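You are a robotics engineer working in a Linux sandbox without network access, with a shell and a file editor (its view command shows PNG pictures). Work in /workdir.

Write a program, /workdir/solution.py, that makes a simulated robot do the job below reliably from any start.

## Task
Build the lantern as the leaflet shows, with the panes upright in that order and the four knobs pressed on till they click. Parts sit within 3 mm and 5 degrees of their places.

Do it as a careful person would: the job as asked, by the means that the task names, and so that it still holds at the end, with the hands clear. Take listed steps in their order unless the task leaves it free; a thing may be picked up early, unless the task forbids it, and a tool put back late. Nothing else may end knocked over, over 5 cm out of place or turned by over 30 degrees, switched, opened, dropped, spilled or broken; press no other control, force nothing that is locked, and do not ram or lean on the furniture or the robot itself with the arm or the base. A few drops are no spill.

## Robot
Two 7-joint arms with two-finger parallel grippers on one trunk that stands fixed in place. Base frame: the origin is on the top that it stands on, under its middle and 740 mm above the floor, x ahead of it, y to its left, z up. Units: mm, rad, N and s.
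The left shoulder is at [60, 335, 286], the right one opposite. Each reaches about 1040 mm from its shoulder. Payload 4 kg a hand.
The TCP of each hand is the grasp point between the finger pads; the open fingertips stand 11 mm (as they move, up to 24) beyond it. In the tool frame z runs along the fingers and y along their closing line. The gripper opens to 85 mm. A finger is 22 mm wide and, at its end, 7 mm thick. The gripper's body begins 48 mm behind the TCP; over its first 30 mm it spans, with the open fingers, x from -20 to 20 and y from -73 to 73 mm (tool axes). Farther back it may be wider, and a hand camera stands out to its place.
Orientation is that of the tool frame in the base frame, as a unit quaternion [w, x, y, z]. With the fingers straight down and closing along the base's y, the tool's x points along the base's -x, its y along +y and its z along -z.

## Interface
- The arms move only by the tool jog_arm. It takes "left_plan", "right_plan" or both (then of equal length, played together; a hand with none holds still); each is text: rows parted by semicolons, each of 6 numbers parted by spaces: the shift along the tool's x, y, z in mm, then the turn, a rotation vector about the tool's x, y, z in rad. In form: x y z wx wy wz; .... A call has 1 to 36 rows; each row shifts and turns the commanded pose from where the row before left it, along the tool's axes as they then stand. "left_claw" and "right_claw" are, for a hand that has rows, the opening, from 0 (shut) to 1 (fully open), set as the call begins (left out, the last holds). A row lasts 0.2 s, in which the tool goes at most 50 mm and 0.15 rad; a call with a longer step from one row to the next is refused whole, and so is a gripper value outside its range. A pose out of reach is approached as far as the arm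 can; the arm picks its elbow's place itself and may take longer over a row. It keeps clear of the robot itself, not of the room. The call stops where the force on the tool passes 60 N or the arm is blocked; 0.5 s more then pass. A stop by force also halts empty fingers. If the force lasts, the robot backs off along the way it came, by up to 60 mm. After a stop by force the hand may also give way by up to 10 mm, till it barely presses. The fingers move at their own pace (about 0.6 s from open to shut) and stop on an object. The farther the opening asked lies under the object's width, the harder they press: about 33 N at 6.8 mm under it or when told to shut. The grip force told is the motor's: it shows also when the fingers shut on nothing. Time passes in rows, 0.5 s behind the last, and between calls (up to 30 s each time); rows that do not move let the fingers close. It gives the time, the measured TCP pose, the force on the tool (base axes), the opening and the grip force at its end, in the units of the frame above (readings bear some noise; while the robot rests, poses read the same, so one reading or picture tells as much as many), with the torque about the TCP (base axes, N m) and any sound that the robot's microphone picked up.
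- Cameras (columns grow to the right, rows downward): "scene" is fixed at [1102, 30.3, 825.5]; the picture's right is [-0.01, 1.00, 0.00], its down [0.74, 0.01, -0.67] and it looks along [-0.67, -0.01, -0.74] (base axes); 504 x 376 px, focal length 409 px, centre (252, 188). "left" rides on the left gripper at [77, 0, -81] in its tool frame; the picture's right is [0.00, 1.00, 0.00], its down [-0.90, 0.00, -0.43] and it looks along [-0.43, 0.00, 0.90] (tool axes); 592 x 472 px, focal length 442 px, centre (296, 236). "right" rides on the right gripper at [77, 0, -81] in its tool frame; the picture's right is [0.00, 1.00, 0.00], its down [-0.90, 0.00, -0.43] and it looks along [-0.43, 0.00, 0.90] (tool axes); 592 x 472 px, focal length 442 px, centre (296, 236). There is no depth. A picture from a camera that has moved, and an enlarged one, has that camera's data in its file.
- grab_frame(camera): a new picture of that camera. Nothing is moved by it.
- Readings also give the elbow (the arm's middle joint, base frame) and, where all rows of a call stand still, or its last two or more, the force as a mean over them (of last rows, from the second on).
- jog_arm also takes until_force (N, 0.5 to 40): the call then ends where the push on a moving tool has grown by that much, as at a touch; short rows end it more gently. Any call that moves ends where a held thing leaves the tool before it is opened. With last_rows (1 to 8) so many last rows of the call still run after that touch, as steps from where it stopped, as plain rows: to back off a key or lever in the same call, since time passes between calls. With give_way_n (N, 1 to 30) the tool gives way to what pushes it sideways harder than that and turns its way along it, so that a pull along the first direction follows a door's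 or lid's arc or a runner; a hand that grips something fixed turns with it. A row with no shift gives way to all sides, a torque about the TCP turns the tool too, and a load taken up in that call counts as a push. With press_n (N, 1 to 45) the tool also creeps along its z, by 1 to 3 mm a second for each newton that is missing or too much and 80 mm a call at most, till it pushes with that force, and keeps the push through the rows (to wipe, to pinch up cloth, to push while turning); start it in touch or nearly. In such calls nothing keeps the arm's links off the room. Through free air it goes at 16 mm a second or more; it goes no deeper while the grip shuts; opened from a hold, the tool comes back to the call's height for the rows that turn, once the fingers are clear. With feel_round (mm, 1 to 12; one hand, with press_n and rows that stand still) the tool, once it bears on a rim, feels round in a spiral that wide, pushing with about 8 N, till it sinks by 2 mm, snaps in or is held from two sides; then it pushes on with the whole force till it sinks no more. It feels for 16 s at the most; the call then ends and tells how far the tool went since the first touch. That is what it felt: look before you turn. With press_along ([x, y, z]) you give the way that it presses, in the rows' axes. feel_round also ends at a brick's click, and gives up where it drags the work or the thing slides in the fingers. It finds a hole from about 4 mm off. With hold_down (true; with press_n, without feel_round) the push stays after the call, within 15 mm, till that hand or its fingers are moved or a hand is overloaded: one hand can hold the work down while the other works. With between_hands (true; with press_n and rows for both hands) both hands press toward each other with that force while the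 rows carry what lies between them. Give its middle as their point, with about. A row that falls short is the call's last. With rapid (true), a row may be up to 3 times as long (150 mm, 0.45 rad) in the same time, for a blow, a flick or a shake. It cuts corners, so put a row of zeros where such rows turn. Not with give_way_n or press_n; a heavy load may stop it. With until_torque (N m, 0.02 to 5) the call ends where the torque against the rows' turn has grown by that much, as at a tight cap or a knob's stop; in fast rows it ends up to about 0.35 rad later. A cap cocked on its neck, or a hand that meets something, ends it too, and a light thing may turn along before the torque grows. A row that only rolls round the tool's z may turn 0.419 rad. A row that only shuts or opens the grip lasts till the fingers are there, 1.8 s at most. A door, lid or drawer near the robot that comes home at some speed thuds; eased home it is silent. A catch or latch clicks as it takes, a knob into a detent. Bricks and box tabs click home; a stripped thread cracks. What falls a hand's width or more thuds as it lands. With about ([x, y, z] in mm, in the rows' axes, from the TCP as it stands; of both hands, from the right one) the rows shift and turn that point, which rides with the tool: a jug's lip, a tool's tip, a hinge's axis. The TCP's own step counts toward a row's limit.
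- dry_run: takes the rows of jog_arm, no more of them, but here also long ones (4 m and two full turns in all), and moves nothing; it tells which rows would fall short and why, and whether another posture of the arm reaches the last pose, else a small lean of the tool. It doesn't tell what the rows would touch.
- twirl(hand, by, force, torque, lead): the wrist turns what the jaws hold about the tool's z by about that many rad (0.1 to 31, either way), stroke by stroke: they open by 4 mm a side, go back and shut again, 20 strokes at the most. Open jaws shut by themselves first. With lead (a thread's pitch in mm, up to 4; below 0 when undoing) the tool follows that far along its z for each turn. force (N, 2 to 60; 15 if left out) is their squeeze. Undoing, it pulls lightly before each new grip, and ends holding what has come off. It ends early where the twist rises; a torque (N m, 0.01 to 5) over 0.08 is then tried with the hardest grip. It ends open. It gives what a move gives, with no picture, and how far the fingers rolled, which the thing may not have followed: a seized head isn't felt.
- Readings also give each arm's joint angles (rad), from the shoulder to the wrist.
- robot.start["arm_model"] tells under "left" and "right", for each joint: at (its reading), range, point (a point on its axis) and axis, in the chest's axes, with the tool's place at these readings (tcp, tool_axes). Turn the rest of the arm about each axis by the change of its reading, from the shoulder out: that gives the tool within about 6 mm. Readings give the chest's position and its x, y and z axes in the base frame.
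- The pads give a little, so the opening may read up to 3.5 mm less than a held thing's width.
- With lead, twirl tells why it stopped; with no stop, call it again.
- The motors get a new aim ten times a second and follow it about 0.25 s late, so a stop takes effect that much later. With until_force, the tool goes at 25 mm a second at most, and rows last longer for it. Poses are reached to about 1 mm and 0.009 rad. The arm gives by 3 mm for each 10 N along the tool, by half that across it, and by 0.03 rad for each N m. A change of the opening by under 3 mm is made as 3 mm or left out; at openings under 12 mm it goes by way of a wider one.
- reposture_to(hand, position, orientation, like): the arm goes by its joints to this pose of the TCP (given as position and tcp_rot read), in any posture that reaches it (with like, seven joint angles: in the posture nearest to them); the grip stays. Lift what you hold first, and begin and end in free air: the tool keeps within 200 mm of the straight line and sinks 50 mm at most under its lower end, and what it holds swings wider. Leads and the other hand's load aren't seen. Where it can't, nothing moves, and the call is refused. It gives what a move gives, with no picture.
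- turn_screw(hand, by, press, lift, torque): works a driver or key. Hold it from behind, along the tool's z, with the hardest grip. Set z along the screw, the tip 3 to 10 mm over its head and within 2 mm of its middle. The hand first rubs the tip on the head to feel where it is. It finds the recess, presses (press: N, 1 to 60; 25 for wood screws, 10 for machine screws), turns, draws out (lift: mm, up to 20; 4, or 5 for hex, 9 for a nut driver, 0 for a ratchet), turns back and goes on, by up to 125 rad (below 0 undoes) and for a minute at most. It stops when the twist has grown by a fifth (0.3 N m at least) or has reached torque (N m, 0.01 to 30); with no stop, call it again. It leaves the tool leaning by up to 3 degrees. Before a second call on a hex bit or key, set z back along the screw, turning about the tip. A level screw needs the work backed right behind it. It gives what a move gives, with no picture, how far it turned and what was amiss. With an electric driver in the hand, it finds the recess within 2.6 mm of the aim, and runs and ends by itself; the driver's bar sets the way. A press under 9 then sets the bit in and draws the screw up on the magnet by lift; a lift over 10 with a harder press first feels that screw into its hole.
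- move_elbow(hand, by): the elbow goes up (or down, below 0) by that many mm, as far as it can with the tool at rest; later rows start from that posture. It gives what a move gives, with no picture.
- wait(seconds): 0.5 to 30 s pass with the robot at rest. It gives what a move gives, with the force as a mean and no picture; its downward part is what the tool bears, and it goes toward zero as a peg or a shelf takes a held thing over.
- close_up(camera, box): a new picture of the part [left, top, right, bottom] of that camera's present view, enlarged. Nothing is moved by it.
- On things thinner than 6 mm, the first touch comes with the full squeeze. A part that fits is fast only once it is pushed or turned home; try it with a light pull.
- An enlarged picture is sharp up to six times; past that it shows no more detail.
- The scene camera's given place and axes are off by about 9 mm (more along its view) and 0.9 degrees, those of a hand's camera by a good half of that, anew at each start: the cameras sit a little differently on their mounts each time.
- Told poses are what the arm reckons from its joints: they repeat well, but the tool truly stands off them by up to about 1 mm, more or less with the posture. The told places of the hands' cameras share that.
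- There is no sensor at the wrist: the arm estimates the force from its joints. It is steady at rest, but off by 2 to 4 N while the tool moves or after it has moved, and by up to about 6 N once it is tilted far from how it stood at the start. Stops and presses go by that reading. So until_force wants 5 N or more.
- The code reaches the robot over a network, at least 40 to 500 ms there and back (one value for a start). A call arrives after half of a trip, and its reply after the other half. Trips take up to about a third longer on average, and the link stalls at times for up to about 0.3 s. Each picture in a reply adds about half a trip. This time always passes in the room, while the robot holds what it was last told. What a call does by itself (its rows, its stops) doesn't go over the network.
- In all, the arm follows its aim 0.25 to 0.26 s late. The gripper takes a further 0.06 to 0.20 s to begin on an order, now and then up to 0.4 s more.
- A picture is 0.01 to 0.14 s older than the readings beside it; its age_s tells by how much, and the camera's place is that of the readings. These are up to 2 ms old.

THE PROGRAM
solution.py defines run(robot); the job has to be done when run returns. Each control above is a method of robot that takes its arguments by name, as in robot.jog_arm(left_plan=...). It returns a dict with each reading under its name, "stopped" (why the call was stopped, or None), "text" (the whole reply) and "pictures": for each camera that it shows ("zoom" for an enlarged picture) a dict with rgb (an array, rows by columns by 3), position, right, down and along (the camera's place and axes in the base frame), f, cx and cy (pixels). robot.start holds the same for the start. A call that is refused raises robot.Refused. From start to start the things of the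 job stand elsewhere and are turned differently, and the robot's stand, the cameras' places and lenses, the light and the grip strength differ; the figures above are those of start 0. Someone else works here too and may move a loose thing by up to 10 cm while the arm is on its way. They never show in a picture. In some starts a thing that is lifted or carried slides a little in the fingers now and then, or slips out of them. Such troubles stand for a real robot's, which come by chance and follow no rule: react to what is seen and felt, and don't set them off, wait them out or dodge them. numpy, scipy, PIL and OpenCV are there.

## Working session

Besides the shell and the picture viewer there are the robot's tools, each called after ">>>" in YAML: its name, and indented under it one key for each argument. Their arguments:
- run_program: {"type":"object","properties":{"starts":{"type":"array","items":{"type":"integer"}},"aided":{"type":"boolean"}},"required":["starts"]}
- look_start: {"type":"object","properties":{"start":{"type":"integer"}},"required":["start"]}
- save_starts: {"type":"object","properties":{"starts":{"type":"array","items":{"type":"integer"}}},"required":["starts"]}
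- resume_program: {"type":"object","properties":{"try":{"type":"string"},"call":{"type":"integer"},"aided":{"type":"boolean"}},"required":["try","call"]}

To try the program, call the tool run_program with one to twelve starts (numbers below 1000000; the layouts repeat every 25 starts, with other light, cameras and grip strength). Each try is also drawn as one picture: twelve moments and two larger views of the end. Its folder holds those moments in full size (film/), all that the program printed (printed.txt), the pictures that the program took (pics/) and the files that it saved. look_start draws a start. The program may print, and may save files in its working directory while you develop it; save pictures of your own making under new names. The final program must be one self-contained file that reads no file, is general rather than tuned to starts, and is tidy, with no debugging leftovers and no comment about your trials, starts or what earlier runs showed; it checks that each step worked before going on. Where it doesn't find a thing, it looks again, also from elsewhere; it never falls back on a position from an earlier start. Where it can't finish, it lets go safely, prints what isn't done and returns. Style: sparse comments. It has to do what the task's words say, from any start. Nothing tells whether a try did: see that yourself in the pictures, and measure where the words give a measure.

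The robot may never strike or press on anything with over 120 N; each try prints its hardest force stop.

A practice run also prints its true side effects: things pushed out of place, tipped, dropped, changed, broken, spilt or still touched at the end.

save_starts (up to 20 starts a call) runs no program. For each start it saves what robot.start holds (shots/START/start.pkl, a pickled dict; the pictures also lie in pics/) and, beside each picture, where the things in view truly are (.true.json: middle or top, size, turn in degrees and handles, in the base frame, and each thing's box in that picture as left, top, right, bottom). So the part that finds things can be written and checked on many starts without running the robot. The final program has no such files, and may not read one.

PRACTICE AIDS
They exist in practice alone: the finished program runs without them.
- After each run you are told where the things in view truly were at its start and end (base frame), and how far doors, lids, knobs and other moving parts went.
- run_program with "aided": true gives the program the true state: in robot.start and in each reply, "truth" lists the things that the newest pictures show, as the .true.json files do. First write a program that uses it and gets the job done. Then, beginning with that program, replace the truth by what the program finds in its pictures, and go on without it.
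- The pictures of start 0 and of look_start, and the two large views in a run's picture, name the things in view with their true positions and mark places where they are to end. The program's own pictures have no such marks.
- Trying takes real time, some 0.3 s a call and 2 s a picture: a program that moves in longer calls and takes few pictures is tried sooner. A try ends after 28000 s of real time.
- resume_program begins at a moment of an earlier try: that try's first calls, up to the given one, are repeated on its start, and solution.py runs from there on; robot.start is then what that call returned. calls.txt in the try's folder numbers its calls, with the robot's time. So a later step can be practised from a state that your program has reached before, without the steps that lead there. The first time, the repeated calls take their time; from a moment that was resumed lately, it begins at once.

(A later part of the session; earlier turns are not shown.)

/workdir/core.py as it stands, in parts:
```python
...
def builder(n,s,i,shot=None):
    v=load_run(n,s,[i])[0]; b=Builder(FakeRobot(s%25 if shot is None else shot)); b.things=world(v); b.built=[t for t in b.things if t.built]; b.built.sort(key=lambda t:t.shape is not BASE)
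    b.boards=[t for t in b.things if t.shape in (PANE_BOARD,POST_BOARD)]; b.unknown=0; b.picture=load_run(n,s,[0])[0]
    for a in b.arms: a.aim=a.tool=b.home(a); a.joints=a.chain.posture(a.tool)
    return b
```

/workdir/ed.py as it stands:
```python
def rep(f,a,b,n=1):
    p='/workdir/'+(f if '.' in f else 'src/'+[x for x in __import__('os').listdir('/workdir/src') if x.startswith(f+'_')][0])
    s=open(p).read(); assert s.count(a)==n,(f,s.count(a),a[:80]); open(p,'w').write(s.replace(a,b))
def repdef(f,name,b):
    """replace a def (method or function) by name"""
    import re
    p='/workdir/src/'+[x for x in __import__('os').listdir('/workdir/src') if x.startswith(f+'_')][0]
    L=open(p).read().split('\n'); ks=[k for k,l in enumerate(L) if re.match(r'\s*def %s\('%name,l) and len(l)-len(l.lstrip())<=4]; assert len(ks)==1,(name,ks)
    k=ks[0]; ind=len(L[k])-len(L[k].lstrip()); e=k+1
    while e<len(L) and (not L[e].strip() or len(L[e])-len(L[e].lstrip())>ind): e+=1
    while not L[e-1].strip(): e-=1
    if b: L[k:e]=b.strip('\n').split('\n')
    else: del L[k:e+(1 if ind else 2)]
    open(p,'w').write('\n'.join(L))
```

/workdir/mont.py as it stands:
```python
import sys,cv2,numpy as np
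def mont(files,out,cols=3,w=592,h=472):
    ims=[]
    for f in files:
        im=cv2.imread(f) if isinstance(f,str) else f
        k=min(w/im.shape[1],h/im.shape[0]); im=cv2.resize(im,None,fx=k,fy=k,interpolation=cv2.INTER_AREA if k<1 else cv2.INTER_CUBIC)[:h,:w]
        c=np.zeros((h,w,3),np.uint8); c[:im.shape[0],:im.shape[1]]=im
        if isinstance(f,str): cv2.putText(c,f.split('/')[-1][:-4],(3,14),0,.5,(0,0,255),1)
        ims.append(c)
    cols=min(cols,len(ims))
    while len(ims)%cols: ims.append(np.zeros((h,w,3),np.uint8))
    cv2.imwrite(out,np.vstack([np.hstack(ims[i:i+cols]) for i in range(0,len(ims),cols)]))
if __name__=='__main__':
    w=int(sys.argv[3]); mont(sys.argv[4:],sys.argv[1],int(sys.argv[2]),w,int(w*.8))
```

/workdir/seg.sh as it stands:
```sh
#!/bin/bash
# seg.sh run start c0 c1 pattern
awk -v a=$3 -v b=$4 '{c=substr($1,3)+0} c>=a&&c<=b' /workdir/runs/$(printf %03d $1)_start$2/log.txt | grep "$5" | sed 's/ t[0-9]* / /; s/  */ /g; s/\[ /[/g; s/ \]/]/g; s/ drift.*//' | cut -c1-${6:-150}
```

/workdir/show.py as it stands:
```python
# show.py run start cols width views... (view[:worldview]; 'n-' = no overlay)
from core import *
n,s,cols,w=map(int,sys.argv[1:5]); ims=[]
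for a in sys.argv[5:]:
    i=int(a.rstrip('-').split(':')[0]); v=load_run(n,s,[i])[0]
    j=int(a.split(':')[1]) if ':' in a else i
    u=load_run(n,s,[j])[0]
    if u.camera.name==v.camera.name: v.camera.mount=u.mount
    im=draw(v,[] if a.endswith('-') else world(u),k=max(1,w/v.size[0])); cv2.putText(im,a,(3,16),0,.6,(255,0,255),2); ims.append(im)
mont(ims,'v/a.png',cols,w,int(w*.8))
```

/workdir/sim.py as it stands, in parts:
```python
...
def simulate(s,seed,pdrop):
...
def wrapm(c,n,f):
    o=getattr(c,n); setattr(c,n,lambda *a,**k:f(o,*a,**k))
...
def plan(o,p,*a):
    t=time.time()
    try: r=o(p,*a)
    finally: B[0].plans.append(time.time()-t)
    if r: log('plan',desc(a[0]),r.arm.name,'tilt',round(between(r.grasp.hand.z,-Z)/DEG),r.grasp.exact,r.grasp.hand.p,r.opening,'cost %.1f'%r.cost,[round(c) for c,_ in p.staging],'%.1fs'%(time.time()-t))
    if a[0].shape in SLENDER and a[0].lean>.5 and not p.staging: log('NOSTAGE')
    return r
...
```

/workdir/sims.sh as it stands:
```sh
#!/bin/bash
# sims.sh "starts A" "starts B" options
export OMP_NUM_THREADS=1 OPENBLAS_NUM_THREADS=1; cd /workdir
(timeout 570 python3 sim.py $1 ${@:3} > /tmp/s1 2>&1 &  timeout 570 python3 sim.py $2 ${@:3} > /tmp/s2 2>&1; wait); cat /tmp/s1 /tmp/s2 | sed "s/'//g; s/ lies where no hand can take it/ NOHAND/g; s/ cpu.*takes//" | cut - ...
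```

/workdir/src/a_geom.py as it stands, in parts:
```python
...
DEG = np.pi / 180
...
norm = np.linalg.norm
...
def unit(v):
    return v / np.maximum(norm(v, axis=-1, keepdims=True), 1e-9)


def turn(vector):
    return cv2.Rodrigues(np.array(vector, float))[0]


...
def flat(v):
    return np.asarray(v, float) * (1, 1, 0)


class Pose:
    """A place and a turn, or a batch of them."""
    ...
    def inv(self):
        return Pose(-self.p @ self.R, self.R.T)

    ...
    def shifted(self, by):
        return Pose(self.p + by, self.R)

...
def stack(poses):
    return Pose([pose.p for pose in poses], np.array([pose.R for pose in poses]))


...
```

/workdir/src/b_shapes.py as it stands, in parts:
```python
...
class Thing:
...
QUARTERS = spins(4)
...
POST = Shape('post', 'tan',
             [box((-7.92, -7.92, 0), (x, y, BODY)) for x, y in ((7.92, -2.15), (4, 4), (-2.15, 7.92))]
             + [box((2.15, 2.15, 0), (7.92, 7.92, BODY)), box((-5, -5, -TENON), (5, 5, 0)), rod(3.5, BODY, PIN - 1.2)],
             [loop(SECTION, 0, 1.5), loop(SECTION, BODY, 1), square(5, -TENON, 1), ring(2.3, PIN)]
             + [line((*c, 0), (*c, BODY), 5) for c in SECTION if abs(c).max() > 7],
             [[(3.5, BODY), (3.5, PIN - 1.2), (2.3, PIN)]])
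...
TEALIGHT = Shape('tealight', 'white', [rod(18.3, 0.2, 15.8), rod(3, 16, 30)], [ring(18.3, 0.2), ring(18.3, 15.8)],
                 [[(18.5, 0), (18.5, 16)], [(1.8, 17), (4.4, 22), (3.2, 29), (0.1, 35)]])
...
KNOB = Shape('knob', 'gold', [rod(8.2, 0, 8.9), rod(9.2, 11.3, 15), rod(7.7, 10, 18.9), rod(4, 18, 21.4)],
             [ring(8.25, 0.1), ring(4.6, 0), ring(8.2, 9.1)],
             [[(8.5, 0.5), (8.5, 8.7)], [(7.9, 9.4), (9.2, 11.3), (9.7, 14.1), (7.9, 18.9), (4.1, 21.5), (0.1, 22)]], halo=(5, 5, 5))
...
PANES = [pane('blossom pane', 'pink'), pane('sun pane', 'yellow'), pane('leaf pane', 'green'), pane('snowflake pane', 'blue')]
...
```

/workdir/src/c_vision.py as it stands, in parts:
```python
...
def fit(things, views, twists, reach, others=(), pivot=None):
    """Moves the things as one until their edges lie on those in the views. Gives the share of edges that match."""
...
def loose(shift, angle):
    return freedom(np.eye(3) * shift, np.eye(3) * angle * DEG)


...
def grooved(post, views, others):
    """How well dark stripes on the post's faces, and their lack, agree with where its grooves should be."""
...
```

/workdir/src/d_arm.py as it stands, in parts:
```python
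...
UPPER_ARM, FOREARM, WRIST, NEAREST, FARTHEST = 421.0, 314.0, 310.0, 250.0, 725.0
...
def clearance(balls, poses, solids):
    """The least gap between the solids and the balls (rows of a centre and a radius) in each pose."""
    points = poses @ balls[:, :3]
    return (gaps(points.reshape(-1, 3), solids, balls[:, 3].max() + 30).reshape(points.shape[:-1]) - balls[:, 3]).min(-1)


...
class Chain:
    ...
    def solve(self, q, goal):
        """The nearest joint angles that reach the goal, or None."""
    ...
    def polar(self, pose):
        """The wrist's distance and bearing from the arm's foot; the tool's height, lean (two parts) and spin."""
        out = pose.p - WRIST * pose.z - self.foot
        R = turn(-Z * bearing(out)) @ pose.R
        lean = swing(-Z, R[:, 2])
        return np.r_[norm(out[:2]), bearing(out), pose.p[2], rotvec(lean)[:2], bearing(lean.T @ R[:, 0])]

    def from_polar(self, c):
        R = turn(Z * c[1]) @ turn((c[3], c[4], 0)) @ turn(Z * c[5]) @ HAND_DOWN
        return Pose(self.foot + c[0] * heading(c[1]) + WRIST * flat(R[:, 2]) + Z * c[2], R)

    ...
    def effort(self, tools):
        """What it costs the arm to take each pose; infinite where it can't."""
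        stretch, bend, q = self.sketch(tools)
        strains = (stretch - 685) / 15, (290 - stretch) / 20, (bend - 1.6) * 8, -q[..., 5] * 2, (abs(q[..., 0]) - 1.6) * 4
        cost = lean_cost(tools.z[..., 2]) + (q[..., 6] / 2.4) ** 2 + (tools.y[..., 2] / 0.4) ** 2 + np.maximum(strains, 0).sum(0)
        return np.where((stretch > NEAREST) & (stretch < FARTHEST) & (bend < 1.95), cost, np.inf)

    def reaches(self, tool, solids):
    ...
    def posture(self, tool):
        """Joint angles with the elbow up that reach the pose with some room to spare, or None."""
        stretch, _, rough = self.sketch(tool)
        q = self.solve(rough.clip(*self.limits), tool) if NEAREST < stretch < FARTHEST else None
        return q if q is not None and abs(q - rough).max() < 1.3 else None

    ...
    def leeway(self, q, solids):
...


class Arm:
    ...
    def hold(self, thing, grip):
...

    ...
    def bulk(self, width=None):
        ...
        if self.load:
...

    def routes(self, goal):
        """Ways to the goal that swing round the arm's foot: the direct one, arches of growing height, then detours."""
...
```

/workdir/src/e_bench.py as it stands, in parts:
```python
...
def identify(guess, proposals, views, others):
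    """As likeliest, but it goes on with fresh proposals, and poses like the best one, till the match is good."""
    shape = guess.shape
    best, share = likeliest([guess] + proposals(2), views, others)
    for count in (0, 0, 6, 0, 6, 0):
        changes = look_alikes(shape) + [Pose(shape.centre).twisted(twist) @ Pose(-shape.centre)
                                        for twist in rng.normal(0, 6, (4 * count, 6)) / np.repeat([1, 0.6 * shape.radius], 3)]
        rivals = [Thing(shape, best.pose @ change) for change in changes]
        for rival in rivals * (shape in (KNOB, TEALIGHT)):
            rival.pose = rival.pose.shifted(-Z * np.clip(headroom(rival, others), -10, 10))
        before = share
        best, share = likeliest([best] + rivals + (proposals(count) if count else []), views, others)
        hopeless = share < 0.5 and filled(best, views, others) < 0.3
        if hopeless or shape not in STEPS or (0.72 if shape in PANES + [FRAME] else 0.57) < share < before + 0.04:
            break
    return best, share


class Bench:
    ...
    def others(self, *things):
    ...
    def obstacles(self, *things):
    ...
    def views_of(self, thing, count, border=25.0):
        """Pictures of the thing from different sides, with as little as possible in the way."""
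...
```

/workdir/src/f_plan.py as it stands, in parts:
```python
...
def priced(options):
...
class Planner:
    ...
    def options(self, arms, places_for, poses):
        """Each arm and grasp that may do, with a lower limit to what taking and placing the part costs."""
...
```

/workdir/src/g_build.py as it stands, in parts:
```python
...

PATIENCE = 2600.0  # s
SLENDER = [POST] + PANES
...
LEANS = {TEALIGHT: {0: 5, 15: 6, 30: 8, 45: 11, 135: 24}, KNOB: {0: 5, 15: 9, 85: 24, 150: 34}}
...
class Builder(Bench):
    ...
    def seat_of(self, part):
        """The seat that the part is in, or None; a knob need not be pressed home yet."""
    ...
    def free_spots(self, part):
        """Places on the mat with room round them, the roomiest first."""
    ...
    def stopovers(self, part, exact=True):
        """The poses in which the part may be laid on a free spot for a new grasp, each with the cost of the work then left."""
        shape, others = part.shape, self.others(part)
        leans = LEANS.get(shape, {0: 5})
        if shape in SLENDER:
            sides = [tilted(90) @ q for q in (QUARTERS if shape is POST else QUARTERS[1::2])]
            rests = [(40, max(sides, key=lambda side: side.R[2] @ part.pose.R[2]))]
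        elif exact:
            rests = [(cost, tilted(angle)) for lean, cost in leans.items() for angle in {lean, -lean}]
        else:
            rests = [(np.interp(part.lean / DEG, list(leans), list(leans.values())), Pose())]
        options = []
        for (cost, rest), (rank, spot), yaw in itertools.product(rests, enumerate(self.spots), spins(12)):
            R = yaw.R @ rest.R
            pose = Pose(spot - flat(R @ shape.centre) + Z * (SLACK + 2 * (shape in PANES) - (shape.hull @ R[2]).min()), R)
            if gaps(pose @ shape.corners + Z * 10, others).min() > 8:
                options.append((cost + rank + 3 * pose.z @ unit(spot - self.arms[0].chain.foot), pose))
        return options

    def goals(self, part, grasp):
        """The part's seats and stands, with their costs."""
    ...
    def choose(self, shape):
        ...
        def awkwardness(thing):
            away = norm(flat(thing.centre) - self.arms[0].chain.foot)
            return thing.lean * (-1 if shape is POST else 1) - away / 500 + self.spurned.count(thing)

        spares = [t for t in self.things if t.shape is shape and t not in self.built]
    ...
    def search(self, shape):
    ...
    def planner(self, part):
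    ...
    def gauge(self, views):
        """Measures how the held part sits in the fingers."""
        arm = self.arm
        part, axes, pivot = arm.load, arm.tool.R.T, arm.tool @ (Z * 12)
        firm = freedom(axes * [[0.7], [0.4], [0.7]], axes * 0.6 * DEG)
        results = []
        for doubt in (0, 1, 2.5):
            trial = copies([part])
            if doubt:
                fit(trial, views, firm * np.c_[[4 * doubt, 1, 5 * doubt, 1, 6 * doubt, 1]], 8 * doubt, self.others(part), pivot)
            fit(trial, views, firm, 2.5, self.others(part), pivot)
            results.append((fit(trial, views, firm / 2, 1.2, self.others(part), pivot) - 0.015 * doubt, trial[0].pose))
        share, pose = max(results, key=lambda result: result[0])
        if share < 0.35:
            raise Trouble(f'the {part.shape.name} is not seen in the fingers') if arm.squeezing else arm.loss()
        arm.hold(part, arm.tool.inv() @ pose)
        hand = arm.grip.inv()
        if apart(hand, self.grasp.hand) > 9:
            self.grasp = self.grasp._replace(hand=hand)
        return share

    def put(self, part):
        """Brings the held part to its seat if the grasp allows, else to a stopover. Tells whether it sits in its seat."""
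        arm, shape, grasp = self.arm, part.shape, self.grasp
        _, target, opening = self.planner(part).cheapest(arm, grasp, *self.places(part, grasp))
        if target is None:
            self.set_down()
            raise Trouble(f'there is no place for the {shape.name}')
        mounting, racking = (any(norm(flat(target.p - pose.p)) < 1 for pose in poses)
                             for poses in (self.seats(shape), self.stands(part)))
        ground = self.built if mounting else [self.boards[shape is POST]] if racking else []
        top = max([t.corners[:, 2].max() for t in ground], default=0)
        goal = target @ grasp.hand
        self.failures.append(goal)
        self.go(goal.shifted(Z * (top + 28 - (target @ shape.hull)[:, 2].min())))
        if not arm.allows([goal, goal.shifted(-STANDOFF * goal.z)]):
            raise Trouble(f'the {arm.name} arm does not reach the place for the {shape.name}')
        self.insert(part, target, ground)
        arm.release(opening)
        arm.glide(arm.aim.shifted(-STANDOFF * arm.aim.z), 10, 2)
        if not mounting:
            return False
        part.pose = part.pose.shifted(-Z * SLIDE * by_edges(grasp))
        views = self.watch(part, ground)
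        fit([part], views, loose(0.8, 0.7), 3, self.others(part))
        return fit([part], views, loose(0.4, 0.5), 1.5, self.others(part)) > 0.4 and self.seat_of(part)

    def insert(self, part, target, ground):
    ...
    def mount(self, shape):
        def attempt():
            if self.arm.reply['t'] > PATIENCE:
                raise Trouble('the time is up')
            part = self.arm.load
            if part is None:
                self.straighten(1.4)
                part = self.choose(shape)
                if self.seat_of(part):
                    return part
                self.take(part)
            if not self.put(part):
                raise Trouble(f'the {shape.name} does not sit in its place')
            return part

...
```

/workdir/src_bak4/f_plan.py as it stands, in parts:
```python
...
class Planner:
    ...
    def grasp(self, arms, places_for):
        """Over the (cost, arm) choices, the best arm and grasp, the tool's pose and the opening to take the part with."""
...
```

```bash
cd /workdir; ./seg.sh 24 150 470 482 'likeliest\|inspect' 130; ./seg.sh 24 143 495 535 'inspect\|TROUBLE\|plan\|took\|PUT\|lower\|gauge\|likeliest' 130;  ./seg.sh 24 151 650 690 'inspect\|TROUBLE\|plan\|took\|PUT\|lower\|gauge\|likeliest' 130; grep -h "inspect True knob" runs/02[234]*/log.txt | sed 's/.*lean//; s/\..*//' | sort -n | uniq -c | awk '{printf "%s:%s ",$2,$1}'; grep -h "inspect True teal" runs/02[234]*/log.txt | sed 's/.*lean//; s/\..*//' | sort -n | uniq -c | awk '{printf "%s:%s ",$2,$1}'
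```

```text
[c476 v149] likeliest 2 knob c[319.4 -304.1 17.7] yaw71.5 lean20.6/110 0.53 0.65
[c476 v149] likeliest 27 knob c[321. -305.7 11.4] yaw80.1 lean16.9/-123 0.71 0.7
[c476 v149] likeliest 27 knob c[321. -305.7 11.4] yaw80.1 lean16.9/-123 0.71 0.7
[c476 v149] inspect True knob c[321. -305.7 11.4] yaw80.1 lean16.9/-123
[c504 v163] likeliest 2 knob c[125.7 -247.4 9.6] yaw-153.0 lean146.7/177 0.49 0.76
[c504 v163] likeliest 27 knob c[129.6 -248.3 12.] yaw-64.6 lean31.6/156 0.69 0.81
[c504 v163] likeliest 27 knob c[129. -248.4 11.1] yaw-62.6 lean17.1/145 0.69 0.81
[c504 v163] inspect True knob c[129. -248.4 11.1] yaw-62.6 lean17.1/145
[c504 v163] plan knob right tilt 45 True [-7.78 0. 30.68] 33.4 [279.49 0.61 31.88 0.1 0.59 -0.54] cost 5 [] cpu 105
[c513 v164] took knob c[129.4 -247.9 40.1] yaw-170.2 lean17.1/144 width 19.2 41.7
[c518 v166] gauge 2 0.47 [1. 0.56 0.7] [-0.06 0.21 0.1]
[c521 v168] gauge 2 0.52 [-0. -0. 0.] [0. 0. 0.]
[c521 v168] TROUBLE the knob has shifted in the fingers
[c528 v170] gauge 2 0.58 [0.44 0.21 -1.07] [0.21 -2.91 -0.1]
[c531 v172] gauge 2 0.62 [0.57 0.38 -1.22] [0.26 -2.92 -0.09]
[c533 v172] lower False [0.99 0.14 2.18]
[c535 v174] gauge 2 0.62 [0.66 0.38 -1.36] [0.39 -2.94 -0.18]
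[c655 v191] likeliest 3 knob c[210.7 -351.9 10.3] yaw-110.5 lean140.8/144 0.51 0.79
[c655 v191] likeliest 27 knob c[213.3 -354.4 10.9] yaw-111.5 lean2.0/-174 0.8 0.8
[c655 v191] likeliest 27 knob c[213.3 -354.4 10.9] yaw-111.5 lean2.0/-174 0.8 0.8
[c655 v191] inspect True knob c[213.3 -354.4 10.9] yaw-111.5 lean0.0/-174
[c655 v191] plan knob right tilt 30 True [-9. 0. 28.59] 33.4 [286.28 -0.63 28.81 0.22 0.47 -0.44] cost 3 [] cpu 172
[c664 v192] took knob c[213.2 -354.2 41.5] yaw118.5 lean0.5/-172 width 18.9 30.9
[c669 v194] gauge 2 0.84 [1.98 -0.11 -1.24] [-0.22 0.89 0.14]
[c672 v196] gauge 2 0.78 [2.11 -0.05 -1.43] [-0.31 0.86 0.19]
[c674 v196] lower False [0.54 0.13 1.68]
[c676 v198] gauge 2 0.77 [2.1 -0.09 -1.43] [-0.36 0.83 0.22]
[c678 v198] lower False [0.13 0.41 1.77]
[c680 v200] gauge 2 0.78 [2.08 -0.1 -1.4] [-0.4 0.77 0.25]
[c682 v200] lower False [-0.44 0.05 1.85]
[c684 v202] gauge 2 0.76 [2. -0.12 -1.28] [-0.39 0.73 0.24]
[c687 v204] gauge 2 0.79 [2.1 -0.1 -1.41] [-0.43 0.74 0.27]
[c689 v204] lower False [0.15 0.29 1.52]
0:120 16:1 17:1 80:8 81:13 82:6 83:16 84:7 85:4 86:1 148:2 149:2 150:1 0:29 31:1 32:1 33:2 34:1 35:1 38:1 85:1 86:1 89:3 91:4 95:2 103:2 104:2 134:1 136:3 
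```

```bash
cd /workdir; ./seg.sh 24 151 672 750 'inspect\|TROUBLE\|plan\|PUT\|hole\|lower True' 130 | sed 's/ sight.*//'; python3 show.py 24 151 4 330 195 196 215 216 217 218 219 220
```

```text
[c676 v198] hole [1.31 -0.54 0.] last miss [0.54 0.13 1.68]
[c680 v200] hole [1.03 -0.91 0.] last miss [1.43 -0.12 1.77]
[c684 v202] hole [-0.66 0.2 -0.] last miss [0.6 -0.86 1.85]
[c687 v204] hole [-0.44 0.1 -0.] last miss [0.6 -0.86 1.85]
[c691 v206] hole [1.6 -0.88 0.] last miss [-0.29 0.39 1.52]
[c694 v208] hole [1.9 -0.71 -0.] last miss [-0.29 0.39 1.52]
[c698 v210] hole [-0.39 -0.23 0.] last miss [1.93 -0.69 1.14]
[c702 v212] hole [2.19 -1.43 0.] last miss [-0.88 0.02 1.88]
[c705 v214] hole [-0.18 -0.57 0.] last miss [-0.88 0.02 1.88]
[c709 v216] hole [1.16 -0.99 0.] last miss [0.12 -0.77 1.85]
[c713 v218] hole [2.16 -1.2 0.] last miss [1.07 -1.42 1.96]
[c717 v220] hole [2.7 -1.47 0.] last miss [2. -0.69 2.19]
[c718 v220] lower True [-0.01 -0.03 3.51] [0.45 0.93 -0.01]
[c722 v222] PUT False knob c[509.7 -212.2 143.6] yaw156.4 lean1.3/143 [-3.4 0.3 3.71] [0.3 1.28 -0.03]
[c722 v222] TROUBLE the knob does not sit in its place
[c731 v225] inspect True knob c[508. -211.6 142.] yaw-37.2 lean0.0/-136
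[c749 v232] inspect True knob c[140.9 -252.7 26.4] yaw-42.2 lean0.0/-53
[c749 v232] plan knob right tilt 30 True [-9. 0. 28.59] 33.4 [275.59 0.81 44.32 -0.01 0.52 0.03] cost 3 [] cpu 189
```

View /workdir/v/a.png

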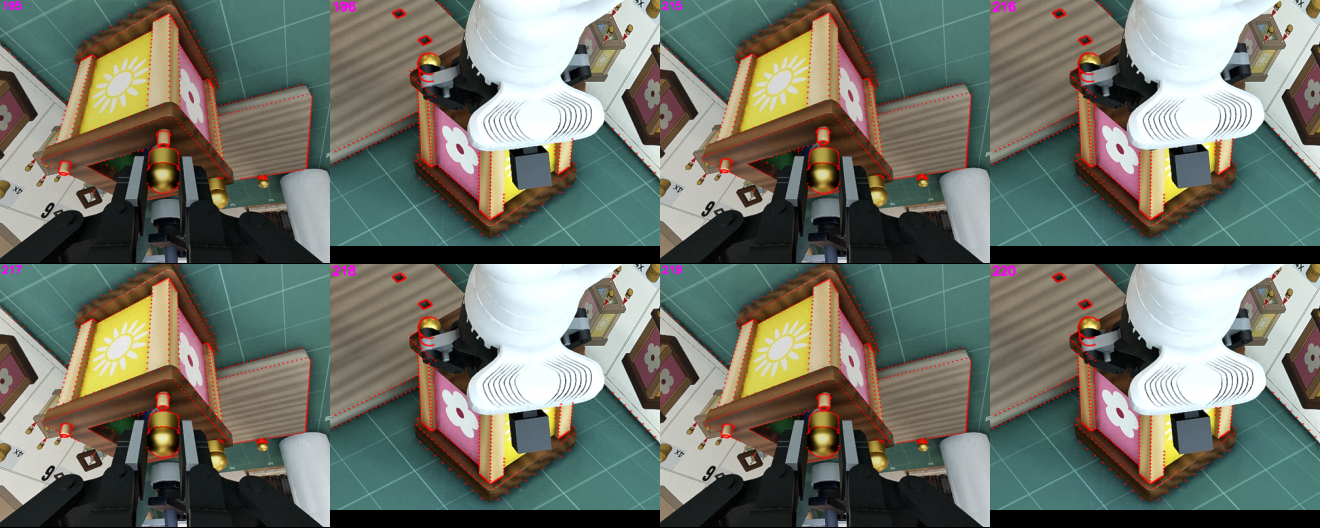

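```bash
cd /workdir; cat > t6.py <<'E'
import glob,re,numpy as np,collections
np.set_printoptions(precision=2,suppress=True,linewidth=160)
R=collections.defaultdict(list); M=collections.defaultdict(list)
for d in sorted(glob.glob('runs/02[234]_*')):
    g=None
    for l in open(d+'/log.txt'):
        m=re.search(r'plan (.*?) (right|left) tilt (\d+) (\w+)',l)
        if m: name,tilt,miss=m[1].split()[-1],int(m[3]),[]
        m=re.search(r'gauge (\d) (\S+) \[(.*?)\]',l)
        if m: g=np.array(m[3].split(),float); sh=float(m[2])
        m=re.search(r'lower False \[(.*?)\]',l)
        if m: miss.append(float(m[1].split()[2]))
        m=re.search(r'lower True \[(.*?)\]',l)
        if m: zf=float(m[1].split()[2])
        if 'PUT True' in l and abs(g).max()<3.5 and sh>.6: R[name].append([*g,zf,len(miss),tilt]); M[name]+=miss[:1]
for k,v in R.items():
    v=np.array(v); print(k,len(v),'mean',v.mean(0),'sd',v.std(0)[:4],'first-try',(v[:,4]==0).mean().round(2),'miss z',np.array(M[k]))
v=np.array(R['knob']); d=v[:,:3]@np.array([.63,0,-.78]); print('along ray',np.percentile(d,[5,25,50,75,95]),'corr zf',np.polyfit(d,v[:,3],1)); print('misses at',d[v[:,4]>0],v[v[:,4]>0,4])
E
python3 t6.py
```

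```text
tealight 33 mean [ 0.19 -0.05 -0.04 -0.81  0.    4.94] sd [0.56 0.25 0.8  0.83] first-try 1.0 miss z []
post 130 mean [ 0.14 -0.05 -0.35  0.32  0.16  3.32] sd [0.69 0.24 0.88 0.53] first-try 0.85 miss z [-1.86 -1.86 -0.43 -1.89 -2.45 -1.95 -2.07  3.1  -2.29 -2.62 -1.88 -3.19 -1.88 -2.41  2.84 -2.03 -2.09 -1.38 -2.4 ]
pane 119 mean [ 0.06 -0.07 -0.04  0.1   0.18  4.77] sd [0.57 0.25 0.69 0.63] first-try 0.93 miss z [ 0.36  0.61 -0.4  -0.31 -0.2  -0.36  0.03  0.77]
frame 32 mean [-0.02 -0.    0.09  0.    0.   15.56] sd [0.38 0.29 0.76 0.45] first-try 1.0 miss z []
knob 123 mean [ 0.25 -0.05 -0.15  2.01  0.42 18.99] sd [0.7  0.29 0.81 0.67] first-try 0.89 miss z [0.42 1.72 1.05 0.5  1.97 0.74 1.35 2.23 0.41 2.18 0.7  1.65 1.83]
along ray [-1.28 -0.27  0.26  0.84  2.07] corr zf [0.3  1.93]
misses at [-1.11  0.45  2.05  2.29  1.26  0.92  2.12  2.18  1.13  1.11  1.1   0.02  3.46] [ 1.  1.  2.  1.  1.  3.  1.  1.  1. 12.  3. 24.  1.]
```

```bash
cd /workdir; python3 - <<'E'
from ed import *
rep('e','''        rivals = [Thing(shape, best.pose @ change) for change in changes]
''','''        rivals = [Thing(shape, best.pose @ change) for change in changes]
        rivals += [Thing(shape, Pose(best.centre - shape.centre))] * (shape in (KNOB, TEALIGHT))
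''')
rep('g','''        arm.hold(part, arm.tool.inv() @ pose)
        hand =''','''        off, sight = arm.tool @ self.grasp.hand.inv().p - pose.p, unit(pose.p - views[0].pose.p)
        if part.shape is KNOB and norm(np.cross(off, sight)) < 1.5:  # too small for its distance to be seen well
            pose = pose.shifted(sight * np.clip(0.65 * off @ sight, -2, 2))
        arm.hold(part, arm.tool.inv() @ pose)
        hand =''')
rep('g','''        return fit([part], views, loose(0.4, 0.5), 1.5, self.others(part)) > 0.4 and self.seat_of(part)
''','''        return fit([part], views, loose(0.4, 0.5), 1.5, self.others(part)) > 0.4 and self.sits(part, views)

    def sits(self, part, views):
        """Whether the part is in a seat, a post also with its grooves seen to face inward."""
        def marks(views):
            return [grooved(Thing(POST, part.pose @ quarter), views, self.others(part)) for quarter in QUARTERS]

        if part.shape is POST and self.seat_of(part):
            if np.diff(sorted(marks(views)))[-1] < 0.1:
                views = views + self.views_of(part, 3)
            part.pose = part.pose @ QUARTERS[np.argmax(marks(views) + np.array([0.05, 0, 0, 0]))]
        return self.seat_of(part) is not None
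''')
rep('g','''                if self.seat_of(part):
                    return part
''','''                if self.sits(part, self.views):
                    return part
''')
rep('g','''            return thing.lean * (-1 if shape is POST else 1) - away / 500 + self.spurned.count(thing)
''','''            in_the_way = norm(flat(thing.centre - self.built[0].centre)) < 100
            return thing.lean * (-1 if shape is POST else 1) - away / 500 + self.spurned.count(thing) - 2 * in_the_way
''')
E
./seg.sh 24 141 355 412 'inspect\|TROUBLE\|plan\|no way\|STRA\|dry_run' 170 | sed 's/\[11, .*//'| head -24
```

```text
[c371 v111] inspect True knob c[126.8 -157.9 9.5] yaw-87.3 lean82.1/179
[c371 v111] plan knob right tilt 38 True [17.73 0. 24.61] 33.4 [253.4 2.27 28.92 -0.55 0.56 0.91] cost 10 
[c371 v111] no way to [279.53 2.35 64.38 -0.5 0.6 0.82]
[c374 v111] STRAIGHTENED 0.6
[c374 v111] no way to [279.53 2.35 64.38 -0.5 0.6 0.82]
[c374 v111] TROUBLE the right arm found no free way
[c383 v114] inspect True knob c[126.5 -157.7 9.5] yaw-84.9 lean80.7/-179
[c383 v114] plan knob right tilt 30 True [-16.06 0. 26.82] 33.4 [261.75 2.37 27.87 -0.59 0.66 -2.3] cost 10 
[c383 v114] no way to [291.65 2.46 59.46 -0.53 0.71 -2.39]
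[c386 v114] STRAIGHTENED 0.6
[c386 v114] no way to [291.65 2.46 59.46 -0.53 0.71 -2.39]
[c386 v114] TROUBLE the right arm found no free way
[c395 v117] inspect True knob c[126.5 -157.6 9.2] yaw-89.1 lean80.8/-180
[c395 v117] plan knob right tilt 30 True [-15.06 0. 25.09] 33.4 [257.72 2.37 26.39 -0.6 0.65 -2.34] cost 16 
[c395 v117] no way to [287.46 2.47 57.96 -0.54 0.71 -2.43]
[c398 v117] STRAIGHTENED 0.6
[c398 v117] no way to [287.46 2.47 57.96 -0.54 0.71 -2.43]
[c398 v117] TROUBLE the right arm found no free way
[c407 v120] inspect True knob c[126.5 -157.5 9.4] yaw-88.6 lean80.6/-179
[c407 v120] plan knob right tilt 23 True [-14.12 0. 28.8] 33.4 [260.28 2.52 26.22 -0.65 0.78 -2.6] cost 23 
[c407 v120] no way to [294.27 2.62 52.47 -0.58 0.84 -2.69]
[c410 v120] STRAIGHTENED 0.6
[c410 v120] no way to [294.27 2.62 52.47 -0.58 0.84 -2.69]
[c410 v120] TROUBLE the right arm found no free way
```

```bash
cd /workdir; cat > t7.py <<'E'
from core import *
import collections
for n,s,i,c in ((24,141,111,[279.53,2.35,64.38,-0.5,0.6,0.82]),(24,141,114,[291.65,2.46,59.46,-0.53,0.71,-2.39]),(23,22,160,[304.78,2.48,64.02,-0.22,0.74,0.37])):
    b=builder(n,s,i); a=b.arm; goal=a.chain.from_polar(np.array(c)); S=b.obstacles(); bulk=np.vstack([a.bulk(),a.bulk(33)])
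    print(a.chain.limits[:,0], a.chain.posture(goal), a.chain.leeway(a.chain.posture(goal),S), clearance(bulk,goal,S))
    C=collections.Counter()
    for path in a.routes(goal):
        q=a.joints; why='ok'
        for k,p in enumerate(path):
            q=a.chain.solve(q,p)
            if q is None: why='ik@%.1f'%a.chain.polar(p)[1]; break
            if a.chain.leeway(q,S)<0: why='lee@%.1f'%a.chain.polar(p)[1]; break
        C[why,bool(clearance(bulk,stack(path),S).min()>5)]+=1
    print(C)
E
python3 t7.py; grep -h "plan .* right" runs/02[0234]*/log.txt | sed 's/.*\] [0-9.]* \[//; s/\].*//' | awk '{printf "%.1f\n",$2}' | sort -n | uniq -c | awk '{printf "%s:%s ",$2,$1}'
```

```text
[-3.05  3.05] [2.65 0.76 0.42 2.43 0.42 0.62 0.49] 40.01774930722436 23.143171272731635
Counter({('ik@-0.5', False): 9, ('lee@1.5', False): 8, ('ik@-0.4', False): 7, ('ik@-0.5', True): 3, ('ik@0.4', False): 2, ('ik@-0.6', True): 2, ('ok', True): 2, ('lee@1.6', False): 2, ('lee@1.4', False): 1, ('ik@0.0', False): 1, ('ik@-0.1', False): 1, ('ik@-0.2', False): 1, ('lee@1.8', True): 1, ('ik@0.5', True): 1, ('ik@-0.6', False): 1, ('ik@0.8', False): 1})
[-3.05  3.05] [ 2.75  0.86  0.4   2.38  0.39  0.68 -2.7 ] 41.13319278411586 28.123623833223064
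Counter({('lee@1.5', False): 17, ('ik@-0.5', False): 16, ('ik@-0.4', False): 10, ('lee@1.4', False): 5, ('ik@-0.6', False): 5, ('ik@-0.1', False): 4, ('ik@-0.5', True): 4, ('ik@0.1', False): 4, ('ik@-0.6', True): 3, ('ik@0.0', False): 2, ('ik@-0.2', False): 2, ('ik@0.6', False): 2, ('lee@1.7', False): 2, ('ik@-0.4', True): 2, ('lee@1.6', False): 2, ('ik@0.4', False): 2, ('ik@0.9', False): 2, ('ik@-0.3', True): 1, ('ik@-0.3', False): 1})
[-3.05  3.05] [2.59 0.73 0.15 2.34 0.18 0.82 0.24] 40.07579185559402 19.184018302834318
Counter({('ik@-0.5', False): 8, ('lee@1.5', False): 7, ('ik@-0.6', False): 7, ('lee@1.4', False): 3, ('ik@0.6', False): 3, ('ik@-0.4', False): 3, ('ik@0.5', False): 2, ('ik@0.0', False): 2, ('ik@0.1', False): 2, ('ik@-0.1', False): 1, ('ik@-0.2', False): 1, ('lee@1.6', False): 1, ('ik@0.2', False): 1, ('ik@0.3', False): 1, ('ok', False): 1})
-0.7:1 -0.6:4 -0.5:3 -0.4:5 -0.3:8 -0.2:7 -0.1:3 -0.0:4 0.0:31 0.1:73 0.2:58 0.3:50 0.4:14 0.5:17 0.6:48 0.7:59 0.8:33 0.9:59 1.0:24 1.1:40 1.2:17 1.3:11 1.4:2 2.3:1 2.4:4 2.5:2 
```

```bash
cd /workdir; python3 - <<'E'
from ed import *
rep('d','''        return np.where((stretch > NEAREST) & (stretch < FARTHEST) & (bend < 1.95), cost, np.inf)
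''','''        before_pole = q[..., 0] * self.sense * np.sign(self.foot[1]) > -1.55
        return np.where((stretch > NEAREST) & (stretch < FARTHEST) & (bend < 1.95) & before_pole, cost, np.inf)
''')
E
grep -n "watch\|views\|fit\b" sim.py | cut -c1-170 | head; timeout 570 ./sims.sh "2 6 12 16 22" "15 17 20 23 24" 2>&1 | cut -c1-200 | tail -30
```

```text
90:G['filled']=lambda *a,**k:.8; G['fit']=lambda *a,**k:.8; G['align']=lambda *a,**k:True; G['calibrate']=lambda c,t,v,o:np.zeros(len(v))
92:    n=3 if thing.shape in (KNOB,POST) else 2; b.views=v=b.views_of(thing,n,border)
2 ok t1684 36 {post stop: 21, str1.4: 3, knob stop: 1}
6 FAIL at 14: the time is up t2608 52 {post stop: 39, noway: 3, str0.6: 3, str1.4: 3, time is up: 17}
12 FAIL at 5: the post does not sit in its place t1478 31 {post stop: 28, str1.4: 1}
16 ok t1134 25 {post stop: 11, str1.4: 1}
22 ok t1474 32 {tealight stop: 1, post stop: 15, str1.4: 1, knob stop: 2}
15 ok t1337 27 {post stop: 13, str1.4: 3, noway: 1, str0.6: 1}
17 ok t1563 33 {post stop: 18, str1.4: 3, knob stop: 1}
20 ok t1482 33 {post stop: 13, str1.4: 3, knob stop: 6}
23 ok t1424 30 {post stop: 16, str1.4: 1, noway: 1}
24 ok t1166 26 {post stop: 9, str1.4: 1, knob stop: 3}
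```

```bash
cd /workdir; sed -i "90s/^/G['grooved']=lambda *a:0; /" sim.py; timeout 570 ./sims.sh "2 6 12 16 22 0 1 3" "15 17 20 23 24 11 13" 2>&1 | cut -c1-200 | tail -30
```

```text
2 ok t683 15 {knob stop: 1}
6 ok t724 15 {knob stop: 1}
12 ok t631 14 {}
16 ok t620 14 {}
22 ok t778 17 {tealight stop: 1, knob stop: 2}
0 ok t736 15 {str1.4: 1, knob stop: 1}
1 ok t632 14 {}
3 ok t723 14 {noway: 2, str0.6: 2}
15 ok t715 14 {str1.4: 2}
17 ok t704 15 {str1.4: 1, knob stop: 1}
20 ok t891 20 {noway: 1, str0.6: 1, knob stop: 6}
23 ok t693 14 {}
24 ok t781 17 {str1.4: 1, knob stop: 3}
11 ok t632 14 {}
13 ok t718 14 {noway: 1, str0.6: 1}
```

```bash
cd /workdir; OMP_NUM_THREADS=1 timeout 500 python3 sim.py 15 17 20 v 2>&1 | grep -i "plan\|put" | tail -16 | cut -c1-220; grep -n "'v'" sim.py | cut -c1-250
```

```text
    put True knob c[ 516.8 -167.   140.7] yaw-164.0 lean0.0 [581.95   0.33 205.79   0.01   0.26  -0.05]
    plan knob c[  96.  -216.    11.3] yaw5.0 lean148.0 right tilt 172 True [-4.59  0.   -5.76] 33.4 cost 37.7 [11, 11, 11, 11, 11, 11, 11, 11, 11, 11, 11, 11, 11, 11, 11, 11, 11, 11, 11, 11, 11, 11, 11, 11, 11, 11, 11, 1
    put False knob c[ 480.  -320.    11.4] yaw-30.0 lean150.0 [621.84  -0.16  67.62   0.23   0.61  -0.36]
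    plan knob c[ 480.  -320.    11.4] yaw-30.0 lean150.0 right tilt 150 True [-10.     0.    -4.32] 33.4 cost 35.4 [11, 11, 11, 11, 11, 11, 11, 11, 11, 11, 11, 11, 11, 11, 11, 11, 11, 11, 11, 11, 11, 11, 11, 11, 11, 11, 
    put False knob c[ 560.  -100.    11.4] yaw-0.0 lean150.0 [549.36   0.43  79.41   0.     0.    -0.43]
    plan knob c[ 560.  -100.    11.4] yaw-0.0 lean150.0 right tilt 150 True [13.33  0.   -0.09] 33.4 cost 36.2 [11, 11, 11, 11, 11, 11, 11, 11, 11, 11, 11, 11, 11, 11, 11, 11, 11, 11, 11, 11, 11, 11, 11, 11, 11, 11, 11, 
    put False knob c[ 480.  -320.     9.3] yaw-60.0 lean85.0 [653.44  -0.45  42.8    0.64   0.94   2.54]
    plan knob c[ 480.  -320.     9.4] yaw120.0 lean86.0 right tilt 90 True [-18.   0.   8.] 33.4 cost 24.1 [11, 11, 11, 11, 11, 11, 11, 11, 11, 11, 11, 11, 11, 11, 11, 11, 11, 11, 11, 11, 11, 11, 11, 11, 11, 11, 11, 11, 
    put False knob c[ 560.  -100.     9.4] yaw-120.0 lean85.0 [579.86   0.47  76.87  -0.05   0.07   0.58]
    plan knob c[ 560.  -100.     9.4] yaw-120.0 lean86.0 right tilt 113 True [18.54  0.   10.73] 33.4 cost 26.7 [11, 11, 11, 11, 11, 11, 11, 11, 11, 11, 11, 11, 11, 11, 11, 11, 11, 11, 11, 11, 11, 11, 11, 11, 11, 11, 11,
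    put False knob c[ 480.  -320.     9.3] yaw-30.0 lean85.0 [570.13  -0.13  72.15   0.18   0.44   2.75]
    plan knob c[ 480.  -320.     9.4] yaw150.0 lean86.0 right tilt 82 True [20.16  0.   13.13] 33.4 cost 15.5 [11, 11, 11, 11, 11, 11, 11, 11, 11, 11, 11, 11, 11, 11, 11, 11, 11, 11, 11, 11, 11, 11, 11, 11, 11, 11, 11, 1
    put False knob c[ 560.  -320.     9.3] yaw120.0 lean85.0 [508.2   -0.01  79.57   0.04   0.02  -1.04]
    plan knob c[ 560.  -320.     9.4] yaw-60.0 lean86.0 right tilt 38 True [-16.14   0.    25.82] 33.4 cost 6.6 [11, 11, 11, 11, 11, 11, 11, 11, 11, 11, 11, 11, 11, 11, 11, 11, 11, 11, 11, 11, 11, 11, 11, 11, 11, 11, 11,
    put True knob c[ 511.  -250.8  140.7] yaw-114.0 lean0.0 [620.82   0.49 195.49  -0.4    0.52   0.66]
20 ok t891 cpu42 maxplan3.7 takes 20 {'noway': 1, 'str0.6': 1, 'knob stop': 6}
6:opt=dict(a.split('=') for a in sys.argv[1:] if '=' in a); VERB='v' in sys.argv
```

```bash
cd /workdir; python3 - <<'E'
from ed import *
rep('g','''        leans = LEANS.get(shape, {0: 5})
''','''        leans = LEANS.get(shape, {0: 5})
        present = np.interp(part.lean / DEG, list(leans), list(leans.values()))
''')
rep('g','''            rests = [(np.interp(part.lean / DEG, list(leans), list(leans.values())), Pose())]
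''','''            rests = [(present, Pose())]
''')
rep('g','''                options.append((cost + rank + 3 * pose.z''','''                no_gain = 8 * len(self.taken) * (cost > present - 3)
                options.append((cost + no_gain + rank + 3 * pose.z''')
rep('g','PATIENCE = 2600.0','PATIENCE = 3600.0')
E
timeout 590 ./sims.sh "15 17 20 24 9 22 0 1 2 3" "4 5 6 7 8 10 11 12 13 14" drop=0.3 seed=5 2>&1 | cut -c1-220 | tail -30
```

```text
15 ok t1043 23 {str1.4: 2, blossom pane stop: 1, leaf pane stop: 1, snowflake pane stop: 1}
17 ok t905 21 {str1.4: 1, leaf pane stop: 1, knob stop: 1}
20 ok t1055 25 {noway: 1, str0.6: 1, blossom pane stop: 1, knob stop: 6}
24 ok t962 22 {post stop: 1, str1.4: 2, snowflake pane stop: 1, knob stop: 3}
9 ok t1076 26 {str1.4: 1, post stop: 1, blossom pane stop: 1, sun pane stop: 1, knob stop: 3}
22 ok t1043 23 {noway: 1, str0.6: 1, post stop: 1, str1.4: 2, knob stop: 2}
0 ok t951 20 {str1.4: 2, drag: 1, sun pane NOHAND: 1, knob stop: 2, noway: 1, str0.6: 1}
1 ok t816 19 {post stop: 1, snowflake pane stop: 1}
2 ok t1107 27 {tealight stop: 1, post stop: 1, drag: 1, blossom pane NOHAND: 1, snowflake pane stop: 2, knob stop: 3}
3 ok t921 19 {str1.4: 2, knob stop: 1}
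4 ok t709 16 {}
5 FAIL at 7: the sun pane does not sit in its place t1034 24 {post stop: 1, noway: 2, str0.6: 2, NOSTAGE: 15, sun pane stop: 15, str1.4: 2, there is no place for sun pane: 1}
6 ok t895 19 {post stop: 1, str1.4: 1, knob stop: 1}
7 ok t953 21 {str1.4: 1, post stop: 1, noway: 1, str0.6: 1, sun pane stop: 1}
8 ok t809 17 {str1.4: 2, post stop: 2}
10 ok t896 20 {tealight stop: 1, post stop: 1, str1.4: 3, sun pane stop: 1}
11 ok t1053 25 {post stop: 3, str1.4: 1, noway: 3, str0.6: 1, right arm found no free way: 2, blossom pane stop: 2, there is no place for blossom pane: 1}
12 ok t1042 25 {tealight stop: 1, blossom pane stop: 1, knob stop: 2, str1.4: 1}
13 ok t1030 21 {noway: 1, str0.6: 1, knob stop: 3}
14 ok t1107 22 {str1.4: 2, post stop: 2, noway: 1, left arm found no free way: 1, knob stop: 2}
```

```bash
cd /workdir; sed -n 84,135p sim.py | cut -c1-260
```

```text
        if not b.glance(b.things[1].centre): log('NOGLANCE')
        b.unknown=0; b.calibrate(); b.build(); b.leave(); res='ok'
    except Trouble as e: res='FAIL at %d: %s'%(len(b.built),e)
    from collections import Counter
    print(s,res,'t%.0f cpu%.0f maxplan%.1f'%(R.t,time.time()-t0,max(b.plans)),'takes',len(b.plans),dict(Counter(e for e in EV if e not in('plan','put') and not e.startswith('drop'))),flush=True)
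    return b
G['grooved']=lambda *a:0; G['filled']=lambda *a,**k:.8; G['fit']=lambda *a,**k:.8; G['align']=lambda *a,**k:True; G['calibrate']=lambda c,t,v,o:np.zeros(len(v))
def inspect(b,thing,ways=None,border=25):
    n=3 if thing.shape in (KNOB,POST) else 2; b.views=v=b.views_of(thing,n,border)
    if len(v)<n: log('FEWVIEWS',desc(thing),len(v))
    return True
Bench.inspect=inspect
def wrapm(c,n,f):
    o=getattr(c,n); setattr(c,n,lambda *a,**k:f(o,*a,**k))
def close_on(o,a,width,gently): a.robot.held=0; a.set_width(width+6); a.robot.held=width; a.set_width(0)
wrapm(Arm,'close_on',close_on)
def plan(o,p,*a):
    t=time.time()
    try: r=o(p,*a)
    finally: B[0].plans.append(time.time()-t)
    if r: log('plan',desc(a[0]),r.arm.name,'tilt',round(between(r.grasp.hand.z,-Z)/DEG),r.grasp.exact,r.grasp.hand.p,r.opening,'cost %.1f'%r.cost,[round(c) for c,_ in p.staging],'%.1fs'%(time.time()-t))
    if a[0].shape in SLENDER and a[0].lean>.5 and not p.staging: log('NOSTAGE')
    return r
def drag(o,b,p):
    b.arm.dragged=0*X; o(b,p); p.pose=rest(p.shape,p.centre+b.arm.dragged,p.pose.R,solids_of(b.boards)).pose; log('drag' if b.arm.dragged.any() else 'NODRAG',b.arm.dragged,desc(p))
wrapm(Builder,'drag',drag)
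wrapm(Builder,'plan',plan); B=[None]
wrapm(Builder,'__init__',lambda o,b,r:(o(b,r),B.__setitem__(0,b))[0])
def put(o,b,p):
    if not hasattr(p,'was') and setattr(p,'was',1) is None and b.r.uniform()<b.pdrop:
        b.arm.release(85); b.go(b.home(b.arm)); drop(b,p,b.r); raise Trouble('drop '+p.shape.name.split()[-1])
    r=o(b,p); log('put',bool(r),desc(p),b.arm.chain.polar(b.arm.tool))
    if not r: settle(b,p)
    return r
wrapm(Builder,'put',put)
def lower(b,part,target,depth): b.arm.glide(b.arm.tool.shifted(target.p-part.pose.p-Z*SLACK*(not depth)))
Builder.lower=lower
def jog(o,a,poses,width=None,**k):
    if k.get('until_force')==6 and a.width>70: poses=[p for p in poses if gaps(p@finger_points(85.),solids_of(B[0].boards)).min()>-.5] or poses[:1]
    if k.get('press_n')==6: a.dragged=poses[-1].p-a.aim.p
    r=o(a,poses,width,**k); a.clicks+=k.get('press_n',0)>20
    return 'touch' if a.width==0 and k.get('until_force')==7 else r
wrapm(Arm,'jog',jog)
wrapm(Trouble,'__init__',lambda o,e,m:(o(e,m),log(m.replace('the ','').replace('does not sit in its place','stop')))[0])
wrapm(Bench,'straighten',lambda o,b,t:(lambda q,r:(r and log('str%.1f'%t,q),r)[1])(b.arm.joints,o(b,t)))
wrapm(Arm,'travel',lambda o,a,g,*x,**k:o(a,g,*x,**k) or log('noway',a.name,a.chain.polar(a.aim),a.chain.polar(g)))
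if __name__=='__main__':
    for s in [int(a) for a in sys.argv[1:] if a.isdigit()]: simulate(s,int(opt.get('seed',0)),float(opt.get('drop',0)))
```

```bash
cd /workdir; cat > t8.py <<'E'
# for each layout and each pane/post step: cost of standing a lying part up
import sys; args=sys.argv[1:]; sys.argv=sys.argv[:1]
from sim import *
out=[]
def take(o,b,p):
    if p.shape in SLENDER:
        arms=[(0 if a is b.arm else 4,a) for a in b.arms]; pl=b.planner(p); old=p.pose; b.spots=b.free_spots(p)
        p.pose=Pose(b.spots[0]+Z*8,turn(X*np.pi/2)); ly=[q for _,q in b.stopovers(p)]
        r=ly and pl.plan(arms,lambda g:priced(b.goals(p,g)),stack(ly)); p.pose=old
        out.append('%s%s'%(p.shape.name[0],'%.0f%s'%(r.cost,'L'*(r.arm.name=='left')) if r else '--NONE'))
        if p.shape is PANES[3]: print(' '.join(out),[s[:2] for s in b.spots],end=' '); out.clear(); raise KeyboardInterrupt
    return o(b,p)
wrapm(Builder,'take',take)
for s in args:
    try: simulate(int(s),0,0)
    except KeyboardInterrupt: print('L',s,flush=True)
E
export OMP_NUM_THREADS=1; (timeout 560 python3 t8.py 0 1 2 3 4 5 6 7 8 9 10 11 12 > v/0.txt 2>&1 & timeout 560 python3 t8.py 13 14 15 16 17 18 19 20 21 22 23 24 > v/1.txt 2>&1; wait); cat v/0.txt v/1.txt | sed 's/array(//g; s/)//g; s/\.,/,/g; s/  */ /g'
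```

```text
p6 p6 p6 p7 b11 s11 l23 s11 [[540, -40.], [ 460, -120.], [520, 380.]] L 0
p6 p6 p6 p6 b11 s22 l11 s22 [[ 480, -320.], [ 560, -300.], [800, 0.]] L 1
p6 p6 p6 p6 b11 s22 l11 s12 [[ 540, -300.], [ 460, -320.], [860, 20.]] L 2
p6 p6 p6 p6 b11 s16L l11 s16L [[540, 60.], [480, -40.], [560, 520.]] L 3
p6 p6 p6 p6 b11 s23 l11 s22 [[ 460, -320.], [ 560, -300.], [840, 40.]] L 4
p6 p6 p6 p6 b17 s--NONE l17 s--NONE [[460, -60.], [300, 80.], [340, 140.]] L 5
p6 p6 p6 p6 b11 s27L l11 s16L [[460, -60.], [560, 60.], [500, 420.]] L 6
p6 p6 p6 p6 b11 s12 l13 s11 [[520, -20.], [460, -80.], [300, 80.]] L 7
p6 p6 p6 p6 b16 s16L l16 s15L [[ 460, -100.], [540, -20.], [560, 420.]] L 8
p6 p6 p6 p6 b11 s22 l11 s13 [[ 460, -320.], [ 540, -320.], [820, -20.]] L 9
p6 p6 p6 p6 b11 s24 l11 s12 [[ 600, -280.], [ 520, -300.], [880, 40.]] L 10
p6 p6 p6 p6 b11 s12 l11 s22 [[ 520, -320.], [ 420, -300.], [860, 0.]] L 11
p6 p6 p6 p6 b11 s23 l11 s13 [[ 480, -300.], [ 560, -280.], [ 420, -260.]] L 12
p6 p6 p6 p6 b11 s17L l11 s16L [[460, -40.], [520, 20.], [520, 400.]] L 13
p7 p7 p5 p11 b11 s11 l16L s11 [[340, 100.], [440, -40.], [500, 420.]] L 14
p6 p6 p6 p6 b11 s12 l11 s11 [[520, 0.], [460, -60.], [500, 460.]] L 15
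p6 p6 p6 p6 b11 s11 l22 s11 [[ 440, -320.], [ 440, -140.], [ 580, -340.]] L 16
p6 p6 p6 p6 b11 s12 l11 s22 [[ 520, -340.], [ 440, -340.], [ 420, -120.]] L 17
p6 p6 p6 p6 b11 s22 l11 s22 [[ 440, -320.], [ 420, -140.], [820, 0.]] L 18
p6 p6 p6 p6 b11 s11 l24 s11 [[ 620, -300.], [ 480, -300.], [ 620, -100.]] L 19
p6 p6 p6 p6 b12 s13 l12 s22 [[ 480, -320.], [ 560, -100.], [ 560, -320.]] L 20
p6 p6 p6 p6 b11 s11 l11 s12 [[460, -40.], [520, 0.], [500, 420.]] L 21
p6 p6 p6 p6 b11 s22 l11 s22 [[ 500, -300.], [ 580, -300.], [ 420, -260.]] L 22
p6 p6 p6 p6 b12 s15L l12 s12 [[ 480, -120.], [540, -60.], [520, 360.]] L 23
p6 p6 p6 p6 b11 s12 l11 s22 [[ 560, -300.], [ 480, -300.], [840, 20.]] L 24
```

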